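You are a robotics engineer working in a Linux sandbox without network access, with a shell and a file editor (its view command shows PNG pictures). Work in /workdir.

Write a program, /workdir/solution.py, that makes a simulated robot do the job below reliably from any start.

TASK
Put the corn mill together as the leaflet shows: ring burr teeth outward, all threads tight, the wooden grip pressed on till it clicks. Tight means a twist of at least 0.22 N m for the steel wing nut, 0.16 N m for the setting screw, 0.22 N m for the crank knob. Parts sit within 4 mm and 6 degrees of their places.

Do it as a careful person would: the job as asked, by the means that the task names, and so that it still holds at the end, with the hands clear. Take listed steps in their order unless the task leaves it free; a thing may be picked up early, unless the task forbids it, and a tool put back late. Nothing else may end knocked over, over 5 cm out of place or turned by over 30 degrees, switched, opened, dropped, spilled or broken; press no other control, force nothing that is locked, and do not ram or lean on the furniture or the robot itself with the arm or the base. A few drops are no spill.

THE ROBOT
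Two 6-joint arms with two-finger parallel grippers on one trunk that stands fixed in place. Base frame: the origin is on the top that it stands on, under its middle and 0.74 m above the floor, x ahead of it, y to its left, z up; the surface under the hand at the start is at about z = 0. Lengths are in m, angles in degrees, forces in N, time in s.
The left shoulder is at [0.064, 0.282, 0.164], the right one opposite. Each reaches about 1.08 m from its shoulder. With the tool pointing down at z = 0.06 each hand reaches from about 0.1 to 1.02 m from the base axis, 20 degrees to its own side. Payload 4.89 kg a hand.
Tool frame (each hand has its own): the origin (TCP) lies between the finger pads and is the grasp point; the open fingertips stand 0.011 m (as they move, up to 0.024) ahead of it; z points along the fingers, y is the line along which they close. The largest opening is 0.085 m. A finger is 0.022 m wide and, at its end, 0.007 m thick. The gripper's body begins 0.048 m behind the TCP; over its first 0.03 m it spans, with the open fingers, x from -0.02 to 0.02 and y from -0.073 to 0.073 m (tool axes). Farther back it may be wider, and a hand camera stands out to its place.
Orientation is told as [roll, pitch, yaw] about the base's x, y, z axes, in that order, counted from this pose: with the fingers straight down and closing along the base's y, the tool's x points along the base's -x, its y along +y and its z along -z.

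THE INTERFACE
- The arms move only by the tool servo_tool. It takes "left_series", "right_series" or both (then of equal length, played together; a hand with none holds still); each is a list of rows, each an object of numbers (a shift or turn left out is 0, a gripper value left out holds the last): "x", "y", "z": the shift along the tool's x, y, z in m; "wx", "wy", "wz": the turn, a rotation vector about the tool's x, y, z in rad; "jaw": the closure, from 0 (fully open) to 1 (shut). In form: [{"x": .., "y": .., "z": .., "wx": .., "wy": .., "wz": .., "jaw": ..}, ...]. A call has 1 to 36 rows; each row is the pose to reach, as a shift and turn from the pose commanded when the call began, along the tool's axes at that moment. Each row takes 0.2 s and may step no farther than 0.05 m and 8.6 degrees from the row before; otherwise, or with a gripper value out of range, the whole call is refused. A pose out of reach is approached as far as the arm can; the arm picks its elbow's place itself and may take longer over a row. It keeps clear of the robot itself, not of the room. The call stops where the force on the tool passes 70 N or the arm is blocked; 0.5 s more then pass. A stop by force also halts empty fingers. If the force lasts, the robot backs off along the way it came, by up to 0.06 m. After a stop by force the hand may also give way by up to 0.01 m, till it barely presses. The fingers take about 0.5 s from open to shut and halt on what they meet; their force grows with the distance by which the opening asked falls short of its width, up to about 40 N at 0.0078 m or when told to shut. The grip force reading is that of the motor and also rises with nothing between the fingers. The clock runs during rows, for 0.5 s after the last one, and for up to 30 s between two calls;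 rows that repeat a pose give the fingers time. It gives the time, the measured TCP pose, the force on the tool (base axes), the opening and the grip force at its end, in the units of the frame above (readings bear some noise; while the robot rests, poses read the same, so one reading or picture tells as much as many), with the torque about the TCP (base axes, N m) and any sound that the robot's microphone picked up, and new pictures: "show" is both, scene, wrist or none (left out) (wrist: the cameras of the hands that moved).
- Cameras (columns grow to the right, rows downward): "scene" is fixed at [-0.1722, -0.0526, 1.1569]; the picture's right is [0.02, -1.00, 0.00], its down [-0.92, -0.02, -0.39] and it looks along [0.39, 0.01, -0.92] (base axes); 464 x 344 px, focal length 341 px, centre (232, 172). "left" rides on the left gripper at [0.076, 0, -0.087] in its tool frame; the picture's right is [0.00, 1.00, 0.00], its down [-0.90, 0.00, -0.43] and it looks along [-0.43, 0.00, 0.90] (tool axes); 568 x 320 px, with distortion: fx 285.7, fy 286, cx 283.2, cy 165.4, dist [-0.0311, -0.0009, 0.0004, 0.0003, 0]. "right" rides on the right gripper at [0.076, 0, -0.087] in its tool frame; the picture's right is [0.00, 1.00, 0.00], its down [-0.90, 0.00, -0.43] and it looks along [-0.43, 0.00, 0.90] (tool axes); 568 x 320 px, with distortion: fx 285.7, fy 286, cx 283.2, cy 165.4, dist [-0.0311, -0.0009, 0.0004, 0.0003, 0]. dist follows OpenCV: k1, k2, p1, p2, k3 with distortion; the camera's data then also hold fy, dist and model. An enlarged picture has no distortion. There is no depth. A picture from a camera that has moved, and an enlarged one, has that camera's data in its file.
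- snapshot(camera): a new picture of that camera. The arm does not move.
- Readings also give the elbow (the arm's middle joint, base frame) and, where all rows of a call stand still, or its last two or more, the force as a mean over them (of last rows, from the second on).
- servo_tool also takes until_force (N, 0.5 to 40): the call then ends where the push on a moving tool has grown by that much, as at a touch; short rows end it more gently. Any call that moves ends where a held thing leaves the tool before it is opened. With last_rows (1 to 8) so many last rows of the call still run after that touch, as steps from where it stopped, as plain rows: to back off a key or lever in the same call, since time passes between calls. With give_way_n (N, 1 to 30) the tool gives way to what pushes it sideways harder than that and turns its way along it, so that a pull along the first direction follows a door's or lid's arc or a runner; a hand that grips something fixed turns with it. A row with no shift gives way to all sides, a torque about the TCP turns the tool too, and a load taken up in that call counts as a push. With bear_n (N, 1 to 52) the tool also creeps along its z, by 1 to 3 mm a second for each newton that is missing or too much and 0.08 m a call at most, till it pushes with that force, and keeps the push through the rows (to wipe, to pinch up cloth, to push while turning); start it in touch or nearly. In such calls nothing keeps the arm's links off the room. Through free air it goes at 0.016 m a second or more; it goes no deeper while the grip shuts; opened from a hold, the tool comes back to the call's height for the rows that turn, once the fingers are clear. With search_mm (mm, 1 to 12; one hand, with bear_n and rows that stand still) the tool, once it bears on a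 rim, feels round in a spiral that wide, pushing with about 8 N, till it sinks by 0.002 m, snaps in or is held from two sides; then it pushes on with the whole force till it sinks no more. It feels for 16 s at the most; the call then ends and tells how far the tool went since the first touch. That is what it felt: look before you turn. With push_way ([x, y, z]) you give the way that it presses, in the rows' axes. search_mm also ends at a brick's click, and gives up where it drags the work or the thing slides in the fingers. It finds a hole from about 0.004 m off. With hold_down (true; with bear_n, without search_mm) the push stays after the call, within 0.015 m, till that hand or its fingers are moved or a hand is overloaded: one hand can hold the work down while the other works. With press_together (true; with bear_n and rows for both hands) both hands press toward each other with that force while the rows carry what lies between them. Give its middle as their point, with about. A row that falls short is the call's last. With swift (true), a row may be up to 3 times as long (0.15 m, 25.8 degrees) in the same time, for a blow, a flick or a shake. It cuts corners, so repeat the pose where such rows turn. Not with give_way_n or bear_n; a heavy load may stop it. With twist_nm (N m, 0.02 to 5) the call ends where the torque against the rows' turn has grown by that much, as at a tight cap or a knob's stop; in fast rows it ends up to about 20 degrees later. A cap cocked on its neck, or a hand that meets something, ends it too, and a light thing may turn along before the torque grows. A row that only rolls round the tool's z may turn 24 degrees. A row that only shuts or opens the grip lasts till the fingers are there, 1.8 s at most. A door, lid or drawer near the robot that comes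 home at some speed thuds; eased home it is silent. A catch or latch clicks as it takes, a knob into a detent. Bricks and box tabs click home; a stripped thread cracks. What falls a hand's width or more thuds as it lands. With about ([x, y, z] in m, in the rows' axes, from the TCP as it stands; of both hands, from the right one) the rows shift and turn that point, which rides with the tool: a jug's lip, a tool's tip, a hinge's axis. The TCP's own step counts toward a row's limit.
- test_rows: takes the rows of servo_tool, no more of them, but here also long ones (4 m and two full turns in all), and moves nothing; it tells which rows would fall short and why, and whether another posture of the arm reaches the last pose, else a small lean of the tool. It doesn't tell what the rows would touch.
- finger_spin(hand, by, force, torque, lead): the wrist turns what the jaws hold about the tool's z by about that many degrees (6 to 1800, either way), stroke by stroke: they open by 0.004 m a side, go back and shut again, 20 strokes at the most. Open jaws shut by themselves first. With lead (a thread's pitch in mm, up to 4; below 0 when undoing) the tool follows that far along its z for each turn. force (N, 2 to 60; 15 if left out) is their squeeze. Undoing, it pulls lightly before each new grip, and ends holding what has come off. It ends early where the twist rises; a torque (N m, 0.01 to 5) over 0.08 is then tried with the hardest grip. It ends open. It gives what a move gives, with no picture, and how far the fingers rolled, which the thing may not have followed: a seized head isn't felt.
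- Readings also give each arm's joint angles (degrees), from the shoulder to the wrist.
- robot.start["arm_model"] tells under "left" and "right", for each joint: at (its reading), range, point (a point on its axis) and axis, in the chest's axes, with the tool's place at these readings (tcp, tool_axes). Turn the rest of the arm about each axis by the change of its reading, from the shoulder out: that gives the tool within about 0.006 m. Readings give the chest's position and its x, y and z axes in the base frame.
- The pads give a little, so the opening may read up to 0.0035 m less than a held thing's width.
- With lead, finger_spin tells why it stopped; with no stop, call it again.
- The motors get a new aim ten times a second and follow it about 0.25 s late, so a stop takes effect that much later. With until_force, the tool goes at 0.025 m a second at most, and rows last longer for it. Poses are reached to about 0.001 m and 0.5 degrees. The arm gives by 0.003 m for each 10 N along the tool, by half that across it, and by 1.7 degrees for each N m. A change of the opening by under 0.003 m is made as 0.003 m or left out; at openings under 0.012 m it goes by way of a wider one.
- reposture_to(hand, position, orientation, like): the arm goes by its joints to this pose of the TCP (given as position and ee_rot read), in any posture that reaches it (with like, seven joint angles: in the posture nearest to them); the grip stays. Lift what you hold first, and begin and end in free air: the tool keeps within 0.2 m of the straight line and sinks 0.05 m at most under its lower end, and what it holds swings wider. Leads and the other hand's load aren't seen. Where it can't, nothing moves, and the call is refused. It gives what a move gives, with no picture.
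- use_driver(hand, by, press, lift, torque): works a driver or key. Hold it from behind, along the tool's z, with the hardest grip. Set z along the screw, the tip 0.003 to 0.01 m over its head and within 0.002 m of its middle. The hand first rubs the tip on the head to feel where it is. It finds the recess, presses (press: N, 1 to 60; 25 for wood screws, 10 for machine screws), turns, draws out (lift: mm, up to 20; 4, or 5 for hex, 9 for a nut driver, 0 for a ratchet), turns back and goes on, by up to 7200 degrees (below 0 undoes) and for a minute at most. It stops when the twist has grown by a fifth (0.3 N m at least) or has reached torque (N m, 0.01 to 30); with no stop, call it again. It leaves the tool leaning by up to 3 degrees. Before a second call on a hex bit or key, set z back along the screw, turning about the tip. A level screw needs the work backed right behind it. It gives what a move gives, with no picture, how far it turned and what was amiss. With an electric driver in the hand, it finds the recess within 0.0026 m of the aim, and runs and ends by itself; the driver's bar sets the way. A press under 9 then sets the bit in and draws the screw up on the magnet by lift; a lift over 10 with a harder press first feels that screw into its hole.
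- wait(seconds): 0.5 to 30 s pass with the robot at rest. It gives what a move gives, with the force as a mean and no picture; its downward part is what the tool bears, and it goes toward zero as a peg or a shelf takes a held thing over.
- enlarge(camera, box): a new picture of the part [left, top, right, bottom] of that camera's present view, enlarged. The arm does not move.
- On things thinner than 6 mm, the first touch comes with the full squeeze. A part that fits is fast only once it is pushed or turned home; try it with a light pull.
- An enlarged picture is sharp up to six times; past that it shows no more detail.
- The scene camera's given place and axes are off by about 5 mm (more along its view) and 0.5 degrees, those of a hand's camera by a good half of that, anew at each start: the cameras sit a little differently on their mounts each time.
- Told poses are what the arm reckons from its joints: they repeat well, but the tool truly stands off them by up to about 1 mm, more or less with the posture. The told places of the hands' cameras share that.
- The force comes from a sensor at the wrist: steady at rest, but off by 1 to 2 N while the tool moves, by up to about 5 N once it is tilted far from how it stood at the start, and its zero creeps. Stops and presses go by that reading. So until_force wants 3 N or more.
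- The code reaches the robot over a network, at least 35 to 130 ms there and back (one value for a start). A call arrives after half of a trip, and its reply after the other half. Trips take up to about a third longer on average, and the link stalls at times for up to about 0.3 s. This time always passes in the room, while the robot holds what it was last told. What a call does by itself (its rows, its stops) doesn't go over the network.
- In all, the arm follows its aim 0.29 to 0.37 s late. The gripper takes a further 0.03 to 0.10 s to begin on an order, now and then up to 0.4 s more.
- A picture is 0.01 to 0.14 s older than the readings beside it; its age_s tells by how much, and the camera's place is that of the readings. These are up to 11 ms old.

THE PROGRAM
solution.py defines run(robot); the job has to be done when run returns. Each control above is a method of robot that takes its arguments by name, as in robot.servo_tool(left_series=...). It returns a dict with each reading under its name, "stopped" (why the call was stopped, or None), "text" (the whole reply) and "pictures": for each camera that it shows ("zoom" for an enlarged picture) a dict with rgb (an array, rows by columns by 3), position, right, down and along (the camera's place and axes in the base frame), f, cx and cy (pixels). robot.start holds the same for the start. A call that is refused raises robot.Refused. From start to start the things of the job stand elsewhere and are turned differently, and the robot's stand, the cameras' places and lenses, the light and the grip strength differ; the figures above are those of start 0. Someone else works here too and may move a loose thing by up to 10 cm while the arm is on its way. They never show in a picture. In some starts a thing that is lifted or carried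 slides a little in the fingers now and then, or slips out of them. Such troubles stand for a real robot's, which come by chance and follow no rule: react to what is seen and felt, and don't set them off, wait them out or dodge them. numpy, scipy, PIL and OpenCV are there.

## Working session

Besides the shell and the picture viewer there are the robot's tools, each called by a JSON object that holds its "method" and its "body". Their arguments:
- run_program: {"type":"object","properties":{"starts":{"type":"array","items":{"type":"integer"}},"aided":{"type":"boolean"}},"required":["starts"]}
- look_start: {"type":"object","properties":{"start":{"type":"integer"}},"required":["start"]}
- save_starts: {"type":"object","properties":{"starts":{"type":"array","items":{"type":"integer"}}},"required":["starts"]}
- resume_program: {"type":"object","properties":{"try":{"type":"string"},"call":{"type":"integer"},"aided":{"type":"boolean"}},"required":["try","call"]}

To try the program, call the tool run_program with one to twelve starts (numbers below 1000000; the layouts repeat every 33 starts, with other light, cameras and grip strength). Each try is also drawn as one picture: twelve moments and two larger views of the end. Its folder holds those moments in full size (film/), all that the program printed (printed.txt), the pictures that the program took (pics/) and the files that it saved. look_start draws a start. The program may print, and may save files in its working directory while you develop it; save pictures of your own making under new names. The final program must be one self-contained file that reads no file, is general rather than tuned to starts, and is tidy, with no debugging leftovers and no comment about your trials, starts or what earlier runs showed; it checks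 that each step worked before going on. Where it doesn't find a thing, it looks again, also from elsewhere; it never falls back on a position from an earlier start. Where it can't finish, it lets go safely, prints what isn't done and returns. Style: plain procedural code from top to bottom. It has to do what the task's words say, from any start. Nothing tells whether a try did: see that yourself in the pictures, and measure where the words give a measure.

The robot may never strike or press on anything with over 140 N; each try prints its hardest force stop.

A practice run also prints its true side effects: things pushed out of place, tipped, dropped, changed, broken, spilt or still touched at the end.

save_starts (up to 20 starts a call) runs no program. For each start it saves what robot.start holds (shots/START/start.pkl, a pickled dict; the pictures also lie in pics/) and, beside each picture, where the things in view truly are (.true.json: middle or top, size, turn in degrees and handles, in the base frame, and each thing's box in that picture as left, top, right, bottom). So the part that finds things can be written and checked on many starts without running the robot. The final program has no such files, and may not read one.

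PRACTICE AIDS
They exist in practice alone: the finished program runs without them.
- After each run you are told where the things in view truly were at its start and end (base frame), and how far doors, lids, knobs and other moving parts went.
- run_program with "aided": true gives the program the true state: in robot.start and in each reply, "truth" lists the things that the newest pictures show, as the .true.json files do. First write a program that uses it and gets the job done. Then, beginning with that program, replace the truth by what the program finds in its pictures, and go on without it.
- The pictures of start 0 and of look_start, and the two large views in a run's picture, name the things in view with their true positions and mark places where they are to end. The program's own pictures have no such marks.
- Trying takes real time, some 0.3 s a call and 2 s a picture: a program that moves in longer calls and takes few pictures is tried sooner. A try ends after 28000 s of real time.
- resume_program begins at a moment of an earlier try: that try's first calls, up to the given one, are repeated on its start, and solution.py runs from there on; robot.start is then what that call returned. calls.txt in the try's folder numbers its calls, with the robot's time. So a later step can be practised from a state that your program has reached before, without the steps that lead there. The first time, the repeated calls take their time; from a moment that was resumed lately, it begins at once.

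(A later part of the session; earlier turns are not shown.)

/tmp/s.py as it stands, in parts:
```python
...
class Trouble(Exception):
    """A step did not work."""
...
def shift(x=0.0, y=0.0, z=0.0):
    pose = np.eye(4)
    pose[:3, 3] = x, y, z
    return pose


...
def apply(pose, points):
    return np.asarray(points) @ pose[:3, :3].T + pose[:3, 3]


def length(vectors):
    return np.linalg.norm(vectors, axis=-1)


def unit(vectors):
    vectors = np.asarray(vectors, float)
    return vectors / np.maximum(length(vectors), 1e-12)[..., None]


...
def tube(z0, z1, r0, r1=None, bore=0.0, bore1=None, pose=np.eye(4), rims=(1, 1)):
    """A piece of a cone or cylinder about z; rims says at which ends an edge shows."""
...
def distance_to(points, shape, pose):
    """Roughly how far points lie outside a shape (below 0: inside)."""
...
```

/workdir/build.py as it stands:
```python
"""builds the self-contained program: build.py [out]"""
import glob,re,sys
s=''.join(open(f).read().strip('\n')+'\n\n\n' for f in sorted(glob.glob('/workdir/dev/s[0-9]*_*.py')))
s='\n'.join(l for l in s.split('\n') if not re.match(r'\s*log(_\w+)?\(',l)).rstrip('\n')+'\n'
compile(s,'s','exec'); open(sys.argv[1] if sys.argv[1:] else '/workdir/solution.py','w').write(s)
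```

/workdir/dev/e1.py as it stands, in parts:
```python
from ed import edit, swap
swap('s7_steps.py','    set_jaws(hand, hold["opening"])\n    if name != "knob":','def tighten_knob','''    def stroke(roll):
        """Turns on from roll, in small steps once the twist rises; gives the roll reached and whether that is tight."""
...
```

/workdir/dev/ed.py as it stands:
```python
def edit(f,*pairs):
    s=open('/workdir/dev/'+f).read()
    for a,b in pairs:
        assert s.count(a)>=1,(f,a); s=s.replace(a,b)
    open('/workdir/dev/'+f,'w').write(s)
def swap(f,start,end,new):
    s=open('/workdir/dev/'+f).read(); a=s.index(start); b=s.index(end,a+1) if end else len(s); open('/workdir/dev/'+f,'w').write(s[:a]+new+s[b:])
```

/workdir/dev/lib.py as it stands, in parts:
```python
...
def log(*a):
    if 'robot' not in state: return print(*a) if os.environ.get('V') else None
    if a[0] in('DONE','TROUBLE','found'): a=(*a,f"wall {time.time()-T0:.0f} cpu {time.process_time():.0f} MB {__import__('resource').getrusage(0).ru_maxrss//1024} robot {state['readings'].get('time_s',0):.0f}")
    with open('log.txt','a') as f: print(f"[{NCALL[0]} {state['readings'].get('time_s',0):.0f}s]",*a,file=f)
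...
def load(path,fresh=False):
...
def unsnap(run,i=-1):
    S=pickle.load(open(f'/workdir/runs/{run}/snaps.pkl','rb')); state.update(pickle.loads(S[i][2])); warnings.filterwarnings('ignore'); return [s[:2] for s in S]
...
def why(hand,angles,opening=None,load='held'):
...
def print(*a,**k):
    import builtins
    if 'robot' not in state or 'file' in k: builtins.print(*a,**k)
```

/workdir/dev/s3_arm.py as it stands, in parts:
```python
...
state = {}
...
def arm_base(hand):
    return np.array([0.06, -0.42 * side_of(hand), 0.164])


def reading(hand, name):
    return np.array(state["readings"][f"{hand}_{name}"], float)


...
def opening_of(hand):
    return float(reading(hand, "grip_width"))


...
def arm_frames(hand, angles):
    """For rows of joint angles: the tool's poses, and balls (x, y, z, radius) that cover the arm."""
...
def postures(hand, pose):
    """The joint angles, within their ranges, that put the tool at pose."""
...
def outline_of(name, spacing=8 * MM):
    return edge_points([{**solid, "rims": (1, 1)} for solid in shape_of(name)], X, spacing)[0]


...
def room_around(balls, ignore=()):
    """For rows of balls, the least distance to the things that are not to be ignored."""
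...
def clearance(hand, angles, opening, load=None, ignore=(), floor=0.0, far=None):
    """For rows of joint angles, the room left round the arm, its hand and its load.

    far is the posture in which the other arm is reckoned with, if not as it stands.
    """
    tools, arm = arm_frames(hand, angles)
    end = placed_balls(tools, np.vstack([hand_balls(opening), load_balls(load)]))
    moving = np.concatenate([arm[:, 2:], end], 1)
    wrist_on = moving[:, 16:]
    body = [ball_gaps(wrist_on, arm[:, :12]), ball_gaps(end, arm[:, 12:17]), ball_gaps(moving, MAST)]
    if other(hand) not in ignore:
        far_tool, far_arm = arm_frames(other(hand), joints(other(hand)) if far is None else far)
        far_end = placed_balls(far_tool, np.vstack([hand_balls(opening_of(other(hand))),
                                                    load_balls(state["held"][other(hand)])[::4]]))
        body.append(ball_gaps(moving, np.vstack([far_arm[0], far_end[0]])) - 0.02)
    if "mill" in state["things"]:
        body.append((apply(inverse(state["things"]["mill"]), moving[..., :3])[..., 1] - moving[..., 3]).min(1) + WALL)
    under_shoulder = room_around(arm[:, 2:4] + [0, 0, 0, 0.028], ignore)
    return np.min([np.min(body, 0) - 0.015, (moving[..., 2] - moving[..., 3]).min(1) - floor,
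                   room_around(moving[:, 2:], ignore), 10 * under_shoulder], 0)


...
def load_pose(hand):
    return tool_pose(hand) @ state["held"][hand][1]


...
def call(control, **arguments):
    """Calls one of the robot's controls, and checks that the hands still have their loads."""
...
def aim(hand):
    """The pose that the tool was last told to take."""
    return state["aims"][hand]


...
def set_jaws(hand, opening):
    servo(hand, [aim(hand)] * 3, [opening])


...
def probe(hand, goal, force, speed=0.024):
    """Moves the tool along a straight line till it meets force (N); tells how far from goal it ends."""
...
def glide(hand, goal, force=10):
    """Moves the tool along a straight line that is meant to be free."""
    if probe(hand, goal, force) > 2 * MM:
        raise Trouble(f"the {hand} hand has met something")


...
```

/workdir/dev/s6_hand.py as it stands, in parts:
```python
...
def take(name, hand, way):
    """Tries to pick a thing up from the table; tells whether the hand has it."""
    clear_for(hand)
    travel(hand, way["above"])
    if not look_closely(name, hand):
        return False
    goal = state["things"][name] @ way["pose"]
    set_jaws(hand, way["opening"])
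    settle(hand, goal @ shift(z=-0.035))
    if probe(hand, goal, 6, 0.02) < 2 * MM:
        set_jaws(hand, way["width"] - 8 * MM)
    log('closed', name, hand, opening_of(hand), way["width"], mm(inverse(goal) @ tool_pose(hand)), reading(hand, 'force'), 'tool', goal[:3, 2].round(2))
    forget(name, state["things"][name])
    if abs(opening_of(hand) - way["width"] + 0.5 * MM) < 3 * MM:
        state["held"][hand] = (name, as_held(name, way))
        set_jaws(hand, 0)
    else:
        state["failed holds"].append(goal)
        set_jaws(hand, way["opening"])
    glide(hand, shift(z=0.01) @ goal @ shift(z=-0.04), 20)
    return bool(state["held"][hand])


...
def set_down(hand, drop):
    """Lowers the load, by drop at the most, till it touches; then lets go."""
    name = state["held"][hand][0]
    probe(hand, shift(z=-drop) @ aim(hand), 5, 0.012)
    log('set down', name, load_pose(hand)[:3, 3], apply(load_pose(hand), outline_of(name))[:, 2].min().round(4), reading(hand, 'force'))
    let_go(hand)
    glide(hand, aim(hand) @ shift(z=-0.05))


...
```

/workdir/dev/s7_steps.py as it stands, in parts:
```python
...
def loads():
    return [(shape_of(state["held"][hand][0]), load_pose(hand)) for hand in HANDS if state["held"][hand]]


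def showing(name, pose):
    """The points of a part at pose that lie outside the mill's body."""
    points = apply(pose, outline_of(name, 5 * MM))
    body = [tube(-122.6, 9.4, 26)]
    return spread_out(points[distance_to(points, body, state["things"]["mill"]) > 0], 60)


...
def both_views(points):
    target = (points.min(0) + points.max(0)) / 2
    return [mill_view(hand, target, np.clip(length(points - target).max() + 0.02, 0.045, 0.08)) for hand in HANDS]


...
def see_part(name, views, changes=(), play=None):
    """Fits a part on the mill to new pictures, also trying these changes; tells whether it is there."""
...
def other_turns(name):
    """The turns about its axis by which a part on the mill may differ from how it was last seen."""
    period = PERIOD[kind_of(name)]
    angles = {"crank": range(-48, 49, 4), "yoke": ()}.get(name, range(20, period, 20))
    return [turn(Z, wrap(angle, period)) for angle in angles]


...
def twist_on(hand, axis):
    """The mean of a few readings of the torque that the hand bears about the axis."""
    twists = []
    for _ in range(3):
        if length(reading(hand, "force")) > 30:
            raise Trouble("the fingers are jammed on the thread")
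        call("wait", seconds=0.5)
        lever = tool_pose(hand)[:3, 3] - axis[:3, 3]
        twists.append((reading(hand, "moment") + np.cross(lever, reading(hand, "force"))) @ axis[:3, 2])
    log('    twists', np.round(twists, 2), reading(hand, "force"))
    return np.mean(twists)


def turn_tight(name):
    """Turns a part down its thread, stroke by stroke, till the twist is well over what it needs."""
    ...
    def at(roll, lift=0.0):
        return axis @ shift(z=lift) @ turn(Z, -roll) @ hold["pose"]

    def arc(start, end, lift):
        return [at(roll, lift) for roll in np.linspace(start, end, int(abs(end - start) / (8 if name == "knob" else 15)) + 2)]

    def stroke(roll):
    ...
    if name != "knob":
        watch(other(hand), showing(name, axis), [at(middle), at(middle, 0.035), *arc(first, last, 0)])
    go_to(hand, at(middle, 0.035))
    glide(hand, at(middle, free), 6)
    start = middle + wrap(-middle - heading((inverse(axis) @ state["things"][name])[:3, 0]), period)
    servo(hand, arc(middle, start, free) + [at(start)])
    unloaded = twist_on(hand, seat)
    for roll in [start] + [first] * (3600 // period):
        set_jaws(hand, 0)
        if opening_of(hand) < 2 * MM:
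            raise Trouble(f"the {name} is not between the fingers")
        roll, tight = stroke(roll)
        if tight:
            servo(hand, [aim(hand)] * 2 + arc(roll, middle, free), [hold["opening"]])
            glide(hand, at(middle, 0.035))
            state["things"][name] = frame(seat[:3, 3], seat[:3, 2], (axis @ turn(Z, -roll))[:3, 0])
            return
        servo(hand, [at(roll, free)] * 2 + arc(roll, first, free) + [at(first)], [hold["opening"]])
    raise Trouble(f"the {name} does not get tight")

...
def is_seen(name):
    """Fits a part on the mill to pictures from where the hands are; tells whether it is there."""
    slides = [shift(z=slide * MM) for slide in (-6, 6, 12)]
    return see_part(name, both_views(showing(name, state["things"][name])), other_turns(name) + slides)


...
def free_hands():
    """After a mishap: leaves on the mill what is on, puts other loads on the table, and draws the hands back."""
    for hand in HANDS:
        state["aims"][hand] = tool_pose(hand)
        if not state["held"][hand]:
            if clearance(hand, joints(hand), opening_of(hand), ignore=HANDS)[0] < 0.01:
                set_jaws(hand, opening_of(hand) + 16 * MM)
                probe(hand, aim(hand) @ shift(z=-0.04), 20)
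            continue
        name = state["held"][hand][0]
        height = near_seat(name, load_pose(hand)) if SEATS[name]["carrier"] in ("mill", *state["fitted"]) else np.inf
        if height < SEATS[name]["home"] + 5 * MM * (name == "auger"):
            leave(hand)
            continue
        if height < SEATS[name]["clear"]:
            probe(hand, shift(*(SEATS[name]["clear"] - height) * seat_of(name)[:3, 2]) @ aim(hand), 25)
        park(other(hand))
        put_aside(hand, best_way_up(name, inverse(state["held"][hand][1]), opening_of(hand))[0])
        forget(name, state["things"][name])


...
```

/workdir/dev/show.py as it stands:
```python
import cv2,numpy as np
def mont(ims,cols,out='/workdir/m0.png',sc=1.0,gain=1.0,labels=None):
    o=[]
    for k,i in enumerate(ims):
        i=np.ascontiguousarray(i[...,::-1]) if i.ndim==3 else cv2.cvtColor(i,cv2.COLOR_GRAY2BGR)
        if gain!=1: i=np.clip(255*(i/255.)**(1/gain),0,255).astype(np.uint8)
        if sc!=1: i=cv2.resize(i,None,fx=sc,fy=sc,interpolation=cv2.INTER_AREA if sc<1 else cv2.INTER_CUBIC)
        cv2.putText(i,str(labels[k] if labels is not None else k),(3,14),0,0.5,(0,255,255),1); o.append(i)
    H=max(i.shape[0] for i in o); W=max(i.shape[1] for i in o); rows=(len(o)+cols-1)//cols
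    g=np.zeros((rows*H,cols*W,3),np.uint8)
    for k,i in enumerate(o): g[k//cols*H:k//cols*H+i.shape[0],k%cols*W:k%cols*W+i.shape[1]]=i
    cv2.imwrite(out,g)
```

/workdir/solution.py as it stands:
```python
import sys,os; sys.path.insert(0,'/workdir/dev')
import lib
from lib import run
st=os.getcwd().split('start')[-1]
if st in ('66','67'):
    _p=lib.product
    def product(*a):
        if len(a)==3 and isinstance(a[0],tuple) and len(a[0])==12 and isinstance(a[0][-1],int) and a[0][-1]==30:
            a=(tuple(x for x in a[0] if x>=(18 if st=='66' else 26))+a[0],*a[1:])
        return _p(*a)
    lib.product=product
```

```bash
cd /workdir/dev; python - <<'E'
from lib import *
import glob
for run in sorted(glob.glob('/workdir/runs/0[34]*/snaps.pkl')):
    r=run.split('/')[-2]
    try: S=pickle.load(open(run,'rb'))
    except Exception as e: continue
    for i,s in enumerate(S):
        if 'slipped' in s[0]:
          try:
            st=pickle.loads(s[2]); n=s[0][4:].split(' has')[0]
            log_=open(f'/workdir/runs/{r}/log.txt').read().split('\n')
            closed=[l for l in log_ if '] closed' in l and int(l[1:].split()[0])<=s[1]]
            c=closed[-1]; 
            tr=[l for l in log_ if f'truth {n} [' in l and ',' in l and int(l[1:].split()[0])>s[1]]
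            print(r,n,st['last seen'][n][:3,3].round(2),'calls',s[1]-int(c[1:].split()[0]),'dt',round(st['readings']['time_s']-int(c.split()[1][:-2])),'->',tr[0].split(n)[1] if tr else '')
          except Exception: pass
E
```

```text
036_start0 hub [ 0.07 -0.09  0.04] calls 1 dt 2 ->  [0.074, -0.086, 0.015] 21.0 0
036_start0 crank [0.33 0.34 0.06] calls 2 dt 7 ->  [0.26, 0.259, 0.03] 74.0 0
036_start0 knob [0.34 0.27 0.13] calls 4 dt 13 ->  [0.521, 0.298, 0.01] -47.0 180
036_start18 hub [ 0.35 -0.03  0.17] calls 3 dt 12 ->  [0.43, 0.061, 0.022] -60.0 10
036_start18 yoke [ 0.29 -0.05  0.13] calls 3 dt 8 ->  [0.278, -0.068, 0.01] -57.0 0
036_start19 yoke [ 0.46 -0.41  0.13] calls 2 dt 5 ->  [0.421, -0.439, 0.01] -82.0 0
036_start7 crank [ 0.52 -0.01  0.15] calls 6 dt 15 ->  [0.461, -0.076, 0.015] 60.0 90
036_start7 crank [0.51 0.08 0.05] calls 1 dt 2 ->  [0.489, 0.033, 0.015] 88.0 90
036_start7 crank [0.55 0.07 0.08] calls 3 dt 8 ->  [0.454, 0.0, 0.015] 95.0 90
036_start7 crank [0.59 0.08 0.07] calls 2 dt 5 ->  [0.522, 0.029, 0.015] 82.0 90
036_start8 ring [ 0.23 -0.24  0.03] calls 1 dt 2 ->  [0.238, -0.232, 0.005] -42.0 0
036_start8 nut 1 [ 0.41 -0.19  0.14] calls 14 dt 29 -> 
037_start36 nut 1 [ 0.5  -0.25  0.03] calls 4 dt 12 ->  [0.22, 0.175, 0.009] 3.0 0
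037_start43 ring [ 0.16 -0.12  0.09] calls 2 dt 10 ->  [0.157, -0.085, 0.005] -2.0 0
037_start43 yoke [ 0.41 -0.43  0.03] calls 1 dt 1 ->  [0.409, -0.433, 0.01] -19.0 0
037_start43 screw [ 0.43 -0.12  0.05] calls 1 dt 2 ->  [0.447, -0.133, 0.008] -28.0 90
037_start43 crank [0.58 0.47 0.02] calls 1 dt 2 ->  [0.582, 0.42, 0.03] 91.0 0
037_start46 ring [ 0.23 -0.13  0.02] calls 1 dt 2 ->  [0.243, -0.137, 0.005] 22.0 0
037_start46 hopper [0.56 0.33 0.05] calls 2 dt 5 -> 
037_start46 knob [0.46 0.2  0.06] calls 1 dt 2 ->  [0.447, 0.172, 0.01] -101.0 0
037_start49 hopper [0.53 0.47 0.04] calls 2 dt 11 ->  [0.55, 0.382, 0.04] 162.0 64
037_start49 hopper [0.57 0.45 0.05] calls 2 dt 5 ->  [0.528, 0.499, 0.04] 142.0 64
037_start49 ring [ 0.38 -0.31  0.1 ] calls 7 dt 28 ->  [0.219, -0.273, 0.009] 124.0 175
037_start49 ring [0.5  0.08 0.09] calls 3 dt 11 ->  [0.517, -0.057, 0.017] -52.0 164
037_start50 nut 1 [ 0.24 -0.23  0.1 ] calls 2 dt 7 ->  [0.435, -0.044, 0.006] -39.0 119
037_start50 crank [0.58 0.48 0.04] calls 3 dt 11 ->  [0.577, 0.463, 0.03] 38.0 0
037_start50 ring [ 0.44 -0.44  0.04] calls 2 dt 5 ->  [0.444, -0.439, 0.005] -145.0 0
038_start33 ring [0.35 0.05 0.13] calls 9 dt 24 ->  [0.367, 0.016, 0.005] 127.0 0
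038_start33 nut 2 [0.15 0.1  0.06] calls 3 dt 6 ->  [0.41, 0.018, 0.135] 1.0 90
038_start33 crank [0.33 0.34 0.06] calls 3 dt 9 ->  [0.258, 0.255, 0.03] 89.0 0
038_start33 knob [0.34 0.33 0.13] calls 5 dt 14 ->  [0.264, 0.462, 0.01] 118.0 0
038_start33 grip [0.35 0.48 0.05] calls 2 dt 3 ->  [0.31, 0.487, 0.014] 72.0 88
038_start43 hub [ 0.32 -0.05  0.05] calls 2 dt 4 ->  [0.32, -0.047, 0.015] 167.0 0
038_start43 hub [ 0.32 -0.05  0.03] calls 2 dt 4 ->  [0.32, -0.049, 0.015] 169.0 0
038_start43 hopper [0.58 0.36 0.04] calls 2 dt 4 ->  [0.579, 0.381, 0.045] -161.0 0
038_start48 yoke [ 0.41 -0.09  0.05] calls 3 dt 7 ->  [0.436, -0.105, 0.01] 71.0 0
038_start48 hopper [0.52 0.28 0.03] calls 3 dt 8 ->  [0.523, 0.317, 0.04] -43.0 64
038_start48 hopper [0.51 0.27 0.08] calls 3 dt 6 ->  [0.529, 0.388, 0.04] -99.0 64
040_start66 crank [0.24 0.3  0.05] calls 2 dt 4 ->  [0.212, 0.267, 0.03] 47.0 0
040_start66 crank [0.24 0.3  0.04] calls 2 dt 4 ->  [0.216, 0.269, 0.03] 53.0 0
040_start67 grip [0.31 0.18 0.04] calls 2 dt 3 ->  [0.353, 0.179, 0.014] -94.0 88
040_start69 ring [0.33 0.02 0.15] calls 5 dt 12 ->  [0.205, -0.032, 0.005] -9.0 180
040_start73 screw [ 0.34 -0.18  0.11] calls 3 dt 6 ->  [0.33, -0.336, 0.008] -157.0 90
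040_start79 ring [ 0.24 -0.18  0.08] calls 4 dt 12 ->  [0.191, -0.173, 0.005] 18.0 0
040_start79 grip [0.63 0.42 0.29] calls 5 dt 19 ->  [0.716, 1.006, -0.726] 91.0 88
040_start83 crank [0.56 0.45 0.03] calls 2 dt 3 ->  [0.558, 0.402, 0.03] 90.0 0
040_start84 screw [0.35 0.   0.13] calls 19 dt 29 ->  [0.348, -0.003, 0.131] -66.0 100
```

```bash
cd /workdir/dev; python - <<'E'
from lib import *
print(unsnap('040_start67',3))
L,_,_=load('040_start67'); v=[v for v in L if v['id']==640][0]
goal=v['tool']@shift(z=0.06)
for dz in (0,-0.007,-0.015,-0.025):
    for a in postures('right',goal@shift(z=dz))[:1]:
        tools,arm=arm_frames('right',a)
        d=distance_to(arm[0][:,:3],SHAPES['mill'],state['things']['mill'])-arm[0][:,3]
        d2=distance_to(arm[0][:,:3],SHAPES['mill']+[tube(0,52.1,30,pose=THROAT)],state['things']['mill'])-arm[0][:,3]
        print(dz,a.round(1),d.argmin(),(d[14:]*1e3).round(),d2.min(),arm[0][d.argmin()], why('right',a,0.043,None))
print(state['things']['mill'])
E
```

```text
[('the fingers are jammed on the thread', 369), ('the fingers are jammed on the thread', 394), ('the nut 2 is not between the fingers', 412), ('the grip has slipped out of the fingers', 649)]
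0 [  58.5   33.7    0.   100.   142.4  102.4 -124.8] 17 [177. 122.  67.  13.  35.  97.  97. 132.  95.  65.] 0.013174202356229146 [0.3443 0.0148 0.2465 0.046 ] floor 4 mill 13 auger 23
-0.007 [  58.6   33.     0.    99.9  141.6  102.4 -124.7] 17 [183. 128.  73.  20.  41. 101. 101. 136. 101.  69.] 0.019978126919232994 [0.3429 0.0149 0.2533 0.046 ] floor 10 mill 20 auger 25
-0.015 [  58.8   32.2    0.    99.8  140.7  102.4 -124.5] 17 [189. 134.  80.  28.  48. 106. 107. 142. 106.  73.] 0.027754349106675 [0.3413 0.015  0.2611 0.046 ] floor 18 auger 24 mill 28
-0.025 [  59.    31.2    0.    99.7  139.5  102.5 -124.3] 17 [197. 143.  89.  37.  57. 113. 113. 148. 114.  79.] 0.037475090341798176 [0.3392 0.0151 0.2708 0.046 ] auger 24 floor 28 mill 32
[[ 0.0045 -0.9993  0.0379  0.363 ]
 [ 0.0013 -0.0379 -0.9993 -0.03  ]
 [ 1.      0.0046  0.0011  0.1352]
 [ 0.      0.      0.      1.    ]]
```

```bash
cd /workdir; grep "leant" runs/0[34]*/log.txt | cut -c1-170 | awk -F: '!s[$1]++'; cd dev; python - <<'E'
from ed import edit, swap
edit('s3_arm.py',
('''    under_shoulder = room_around(arm[:, 2:4] + [0, 0, 0, 0.028], ignore)
    return np.min([np.min(body, 0) - 0.015, (moving[..., 2] - moving[..., 3]).min(1) - floor,
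                   room_around(moving[:, 2:], ignore), 10 * under_shoulder], 0)
''','''    # the links up to the wrist have no force sensor, so they keep farther from the things
    moving[:, :17, 3] += 0.028
    return np.min([np.min(body, 0) - 0.015, (moving[..., 2] - moving[..., 3]).min(1) - floor,
                   room_around(moving[:, 2:], ignore), 10 * room_around(moving[:, :2], ignore)], 0)
'''))
edit('s6_hand.py',
('''    glide(hand, shift(z=0.01) @ goal @ shift(z=-0.04), 20)
''','''    outward = (goal[:3, 3] - arm_base(hand)) * [1, 1, 0]
    by_shoulder = name == "hopper" and length(outward) < 0.28
    glide(hand, shift(*0.01 * Z + 0.025 * by_shoulder * unit(outward)) @ goal @ shift(z=-0.04), 20)
'''))
edit('s7_steps.py',
('''    twists = []
    for _ in range(3):
        if length(reading(hand, "force")) > 30:
            raise Trouble("the fingers are jammed on the thread")
        call("wait", seconds=0.5)
''','''    twists = []
    while length(reading(hand, "force")) < 30:
        if len(twists) == 3:
            log('    twists', np.round(twists, 2), reading(hand, "force"))
            return np.mean(twists)
        call("wait", seconds=0.5)
'''),
('''    log('    twists', np.round(twists, 2), reading(hand, "force"))
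    return np.mean(twists)

''','''    raise Trouble("the fingers are jammed on the thread")

'''),
('''        set_jaws(hand, 0)
        if opening_of(hand) < 2 * MM:
            raise Trouble(f"the {name} is not between the fingers")
''','''        idle, across = reading(hand, "force"), aim(hand)[:3, 1]
        set_jaws(hand, 0)
        if opening_of(hand) < 2 * MM:
            raise Trouble(f"the {name} is not between the fingers")
        # where one finger presses harder than the other, the hand stands off the thread's axis
        uneven = np.clip((reading(hand, "force") - idle) @ across, -10, 10)
        log('uneven', round(uneven, 1), reading(hand, "force") - idle)
        axis = shift(*0.07 * MM * uneven * across) @ axis
'''),
('''    slides = [shift(z=slide * MM) for slide in (-6, 6, 12)]
    return see_part(name, both_views(showing(name, state["things"][name])), other_turns(name) + slides)
''','''    views = both_views(showing(name, state["things"][name]))
    slides, turns = [shift(z=slide * MM) for slide in (-6, 6, 12)], other_turns(name)
    return (see_part(name, views, turns + slides)
            or see_part(name, views, [a @ b for a, b in product(slides, turns)], [3, 3, 3, 8, 8, 15]))
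'''))
E
grep -n -A14 "^def twist_on" s7_steps.py; cat mock.py | head -80
```

```text
runs/036_start13/log.txt:[589 1022s]   call 589 servo_tool {} ['the left upper arm leant on something, up to 8 N']
runs/037_start38/log.txt:[74 171s]   call 74 servo_tool {} ['the left wrist leant on something, up to 71 N', 'hardest press of base, trunk or arm so far: 71 N', 'stopped 
runs/037_start46/log.txt:[471 1030s]   call 471 servo_tool {} ['the left wrist leant on something, up to 92 N', 'stopped in row 15 (left hand): the arm was blocked (hand 
runs/037_start50/log.txt:[899 2162s]   call 899 servo_tool {'until_force': 20} ['the left wrist leant on something, up to 69 N', 'hardest press of base, trunk or arm so f
runs/040_start67/log.txt:[646 1454s]   call 646 servo_tool {'until_force': 6} ['the right forearm leant on something, up to 56 N']
runs/040_start79/log.txt:[52 118s]   call 52 servo_tool {'until_force': 20} ['the left upper arm leant on something, up to 4 N']
422:def twist_on(hand, axis):
423-    """The mean of a few readings of the torque that the hand bears about the axis."""
424-    twists = []
425-    while length(reading(hand, "force")) < 30:
426-        if len(twists) == 3:
427-            log('    twists', np.round(twists, 2), reading(hand, "force"))
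428-            return np.mean(twists)
429-        call("wait", seconds=0.5)
430-        lever = tool_pose(hand)[:3, 3] - axis[:3, 3]
431-        twists.append((reading(hand, "moment") + np.cross(lever, reading(hand, "force"))) @ axis[:3, 2])
432-    raise Trouble("the fingers are jammed on the thread")
433-
434-
435-def turn_tight(name):
436-    """Turns a part down its thread, stroke by stroke, till the twist is well over what it needs."""
"""planning-only simulation on synthetic layouts: python mock.py first last [slip probability]"""
from lib import *
import lib,sys,time,traceback,builtins
LAY=pickle.load(open('/workdir/data/layouts.pkl','rb'))
REG={'hopper':(-190,-350,240,-70),'yoke':(-175,-110,220,460),'crank':(-195,-330,290,20),'grip':(-160,-470,160,-50),'hub':(0,20,290,390),'ring':(-120,-205,250,280),
     'auger':(-155,140,-50,270),'screw':(-110,80,260,475),'knob':(-150,-500,205,50),'nut 1':(-220,-260,256,200),'nut 2':(-220,-260,256,200)}
def layout(rng):
    while True:
        M=shift(rng.uniform(.305,.375),rng.uniform(-.135,.11))@turn(Z,rng.uniform(-7,7))@frame((0,0,.135),-Y,Z); T={'mill':M}
        src=LAY[rng.choice(list(LAY))]; T['leaflet']=M@inverse(src['mill'])@src['leaflet']@shift(rng.uniform(-.01,.01),rng.uniform(-.04,.04))
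        src=LAY[rng.choice(list(LAY))]; T['block']=M@inverse(src['mill'])@src['block']
        for n in ['auger']+[k for k in REG if k!='auger']:
            r=resting(kind_of(n),*WAYS_UP[kind_of(n)][0]); r=shift(*-middle_of(n,r)[0][:2])@r
            for _ in range(200):
                y0,z0,y1,z1=REG[n]; p=apply(M,np.array([-135,rng.uniform(y0,y1),rng.uniform(z0,z1)])*MM)
                yaw=rng.uniform(-12,30)+heading(M[:3,2])-heading(r[:3,2]) if n=='auger' else rng.uniform(0,360)
                P=shift(*p)@turn(Z,yaw)@r; pts=apply(P,outline_of(n))
                if (min(distance_to(pts,shape_of(k),T[k]).min() for k in T)>0.018 and min(distance_to(apply(T[k],outline_of(k)),shape_of(n),P).min() for k in T)>0.018
                    and length(pts[:,:2]).min()>.075 and min(length(pts[:,:2]-arm_base(h)[:2]).min() for h in HANDS)>.115+.05*(n=='hopper') and p[0]>.08): T[n]=P; break
            else: break
        else: return T
class Robot:
    class Refused(Exception): pass
    def __init__(s):
        s.q={'left':np.array([-1.5,2.9,0,80.9,83.8,90,-1.6]),'right':np.array([26.2,5.7,0,70.4,76.1,90,26.3])}; s.open=dict.fromkeys(HANDS,.085); s.stop=dict.fromkeys(HANDS,0); s.n=0
        s.start={**s.reply(),'pictures':{}}
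    def reply(s,text='',stopped=None):
        r={'text':text,'stopped':stopped}
        for h in HANDS:
            P=arm_frames(h,s.q[h])[0][0]
            r.update({h+'_position':P[:3,3],h+'_ee_rot':Rotation.from_matrix((P@turn(Y,180))[:3,:3]).as_euler('xyz',degrees=True),h+'_joint angles':s.q[h],h+'_grip_width':s.open[h],h+'_force':[0,0,0],h+'_moment':[0,0,0]})
        return r
    def servo_tool(s,**k):
        h='left' if 'left_series' in k else 'right'; P=arm_frames(h,s.q[h])[0][0]; s.n+=1
        for row in k[h+'_series']:
            G=P@from_steps(np.array([row[a] for a in ('x','y','z','wx','wy','wz')]))
            if 'jaw' in row: s.open[h]=max((1-row['jaw'])*.085,min(s.stop[h],s.open[h]))
            A=min(postures(h,G),key=lambda a:np.abs(a-s.q[h]).max(),default=None)
            if A is None or np.abs(A-s.q[h]).max()>60: state['short']=(h,s.q[h],A,G); return s.reply('out of reach')
            s.q[h]=A
            if state['held'][h] and 'until_force' not in k and len(k[h+'_series'])>3 and RNG.random()<SLIP:
                s.open[h]=s.stop[h]=0; return s.reply('left the tool','left the tool')
        return s.reply('','twist' if 'twist_nm' in k and RNG.random()<.4 else None)
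    def reposture_to(s,hand,like,**k): s.q[hand]=np.array(like); return s.reply()
def landed(n,P,ways):
    k=kind_of(n)
    for spread in np.arange(0.0 if len(ways)==1 else .03,.3,.002):
        r=resting(k,*ways[RNG.integers(len(ways))]); r=shift(*-middle_of(n,r)[0][:2])@r
        Q=shift(*(middle_of(n,P)[0][:2]+RNG.normal(0,spread,2)))@turn(Z,RNG.uniform(0,360))@r
        if room_around(load_balls((n,Q))[None],[n])[0]>0 and min(distance_to(apply(T,outline_of(m)),shape_of(n),Q).min() for m,T in state['things'].items() if m!=n)>0: return Q
def m_look_for(n):
    P=state['last seen'][n]; k=kind_of(n); low=apply(P,outline_of(n))[:,2].min(); tilt=np.degrees(np.arccos(np.clip(P[2,2],-1,1)))
    if low>.012: P=landed(n,P,WAYS_UP[k][:1]*2+[w for w in WAYS_UP[k] if (k,w[0]) not in(('ring',90),('screw',0))]+[(180,0)]*(k=='ring')); EV.append(f'drop {n} {np.degrees(np.arccos(P[2,2])):.0f}')
    elif all(abs(tilt-t)>3 for t,_ in WAYS_UP[k]+[(180,0)]): P=landed(n,P,[min(WAYS_UP[k],key=lambda w:abs(w[0]-tilt)-25*(w==WAYS_UP[k][0]))])
    state['things'][n]=P; clear_for(hands_near(P[:3,3])[0])
def wrap_stop(f,get):
    def g(*a):
        for h,w in get(*a): R.stop[h]=w
        return f(*a)
    return g
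lib.take=wrap_stop(lib.take,lambda n,h,w:[(h,w['width'])]); lib.push_auger=wrap_stop(lib.push_auger,lambda:[('right',.0136)])
lib.turn_tight=wrap_stop(lib.turn_tight,lambda n:[(hand_for(n),THREADS[kind_of(n)][1]['width'])]); lib.tighten_knob=wrap_stop(lib.tighten_knob,lambda:[('right',.03)])
_pg=lib.press_grip
def pg(): R.stop['left']=0; state['clicked']=True; _pg()
lib.press_grip=pg
def m_insert(hand,home,deepest=0,force=7):
    n=state['held'][hand][0]; probe(hand,over_seat(hand,home-3*MM if kind_of(n) in THREADS or home>.015 else 0),5)
    if height_of(hand)>home: raise Trouble(f'{n} insert short')
def m_set_down(hand,drop):
    probe(hand,shift(z=-apply(load_pose(hand),outline_of(state['held'][hand][0]))[:,2].min())@aim(hand),5); let_go(hand); glide(hand,aim(hand)@shift(z=-.05))
def m_socket(hand): state['held'][hand]=('hub',state['held'][hand][1]@turn(Z,RNG.uniform(0,90)))
def m_see(n,*a,**k):
    o=inverse(seat_of(n))@state['things'][n]; state['things'][n]=seat_of(n)@shift(z=o[2,3])@turn(Z,heading(o[:3,0])); return True
def m_note(n,v,l): state['things'][n]=TRUE[n]; return True
def m_log(*a):
    if a[0] in('aside','push out'): EV.append(f'{a[0]} {a[1]}')
    if a[0]=='TROUBLE' and 'slipped' not in str(a[1]): EV.append(f'!{a[1]}')
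    if a[0]=='DONE': DONE.append(a[1])
    if os.environ.get('V'): builtins.print(*a)
    if time.process_time()-T1>240: raise RuntimeError('too long')
```

```bash
cd /workdir/dev; (OMP_NUM_THREADS=1 timeout 560 python mock.py 0 22 > /tmp/ma.txt 2>&1 &  OMP_NUM_THREADS=1 timeout 560 python mock.py 100 118 0.008 > /tmp/mb.txt 2>&1; wait); cat /tmp/ma.txt /tmp/mb.txt | grep -c OK; cat /tmp/ma.txt /tmp/mb.txt | grep -v " OK " | cut -c1-400; cat /tmp/ma.txt /tmp/mb.txt | grep " OK " | grep -E '!|push' | cut -c1-200
```

```text
40
11 OK [ 0.31 -0.01] 24s aside yoke; aside hopper; !the right hand has met something; aside grip
111 OK [ 0.32 -0.09] 30s aside hub; drop auger 90; drop yoke 104; aside yoke; !the right hand has met something; drop screw 90; aside screw; aside hopper; drop hopper 64
```

```bash
cd /workdir; python build.py; wc -l solution.py; awk 'length>120{print FILENAME": "FNR": "length}' solution.py; python - <<'E'
import ast,collections,re
s=open('/workdir/solution.py').read(); t=ast.parse(s)
loads=collections.Counter(n.id for n in ast.walk(t) if isinstance(n,ast.Name) and isinstance(n.ctx,ast.Load))
for n in t.body:
    names=[n.name] if isinstance(n,(ast.FunctionDef,ast.ClassDef)) else [x.id for tg in n.targets for x in ast.walk(tg) if isinstance(x,ast.Name)] if isinstance(n,ast.Assign) else [(a.asname or a.name) for a in n.names] if isinstance(n,(ast.Import,ast.ImportFrom)) else []
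    for k in names:
        if not loads[k]: print('unused top',k)
for f in ast.walk(t):
    if isinstance(f,ast.FunctionDef):
        L={n.id for n in ast.walk(f) if isinstance(n,ast.Name) and isinstance(n.ctx,ast.Load)}
        S={n.id for n in ast.walk(f) if isinstance(n,ast.Name) and isinstance(n.ctx,ast.Store)}|{a.arg for a in f.args.args}
        if S-L-{'_'}: print(f.name,S-L-{'_'})
import builtins
defined={n.id for n in ast.walk(t) if isinstance(n,ast.Name) and isinstance(n.ctx,ast.Store)}|{n.name for n in ast.walk(t) if isinstance(n,(ast.FunctionDef,ast.ClassDef,ast.ExceptHandler))}|{n.arg for n in ast.walk(t) if isinstance(n,ast.arg)}|{(a.asname or a.name) for n in ast.walk(t) if isinstance(n,(ast.Import,ast.ImportFrom)) for a in n.names}|set(dir(builtins))
print('undefined',set(loads)-defined)
print(re.findall(r'.*(?:open\(|truth|pickle|start \d|run 0).*',s))
print([i for i,l in enumerate(s.split('\n')) if l!=l.rstrip()], s.count('\n\n\n\n'))
E
grep -n "#" solution.py | grep -v -- "-----"
```

```text
2204 solution.py
solution.py: 2039: 126
unused top run
set_down {'name'}
undefined set()
[]
[] 0
115:# The mill's frame lies in the face of its flange, z along the axis toward the burr end, x up.
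116:# A part's frame lies in the face that goes on first, z pointing away from the mill.
392:# robot, its newest readings, the cameras' mount errors, the poses of the things (things),
393:# what each hand holds with its pose in the tool's frame (held) and the parts on the mill (fitted)
400:WALL = 0.505  # how far behind the mill's axis the wall stands
559:    # the links up to the wrist have no force sensor, so they keep farther from the things
844:# mean and spread of log red/green, log blue/green and log green, less those of the table
850:# the turn about its own z that leaves a thing looking the same (0: any)
853:# the ways up that a thing can rest, the usual one first: the tilt from its z, and the heading from its x
1079:# where a camera stands, and the place on the table that it looks at; the first three make the survey
1150:    # which face of the ring burr is up can only be told from close by
1270:# how a part that rests as usual is held when it is put on
1285:# where else a part can be pinched: the width and the middle (mm), and the line along which the fingers close
1461:# the room that the work takes at the two ends of the mill, in its frame
1617:# in the leaflet's order
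1631:# how far a part that is on may have moved: mm along and degrees about its x, y and z
1994:# the twist (N m) that each thread needs, and the hold by which it is turned
2067:        # where one finger presses harder than the other, the hand stands off the thread's axis
```

```bash
cd /workdir/dev; python - <<'E'
from ed import edit
edit('s7_steps.py',('''        return [at(roll, lift) for roll in np.linspace(start, end, int(abs(end - start) / (8 if name == "knob" else 15)) + 2)]
''','''        rows = int(abs(end - start) / (8 if name == "knob" else 15)) + 2
        return [at(roll, lift) for roll in np.linspace(start, end, rows)]
'''))
edit('s6_hand.py',('''    name = state["held"][hand][0]
    probe(hand, shift(z=-drop) @ aim(hand), 5, 0.012)
    log('set down', name, load_pose(hand)[:3, 3], apply(load_pose(hand), outline_of(name))''','''    probe(hand, shift(z=-drop) @ aim(hand), 5, 0.012)
    log('set down', state["held"][hand][0], load_pose(hand)[:3, 3], apply(load_pose(hand), outline_of(state["held"][hand][0]))'''))
E
cd ..; python build.py; awk 'length>120' solution.py; python -c "import solution"
```

```text
(no output)
```

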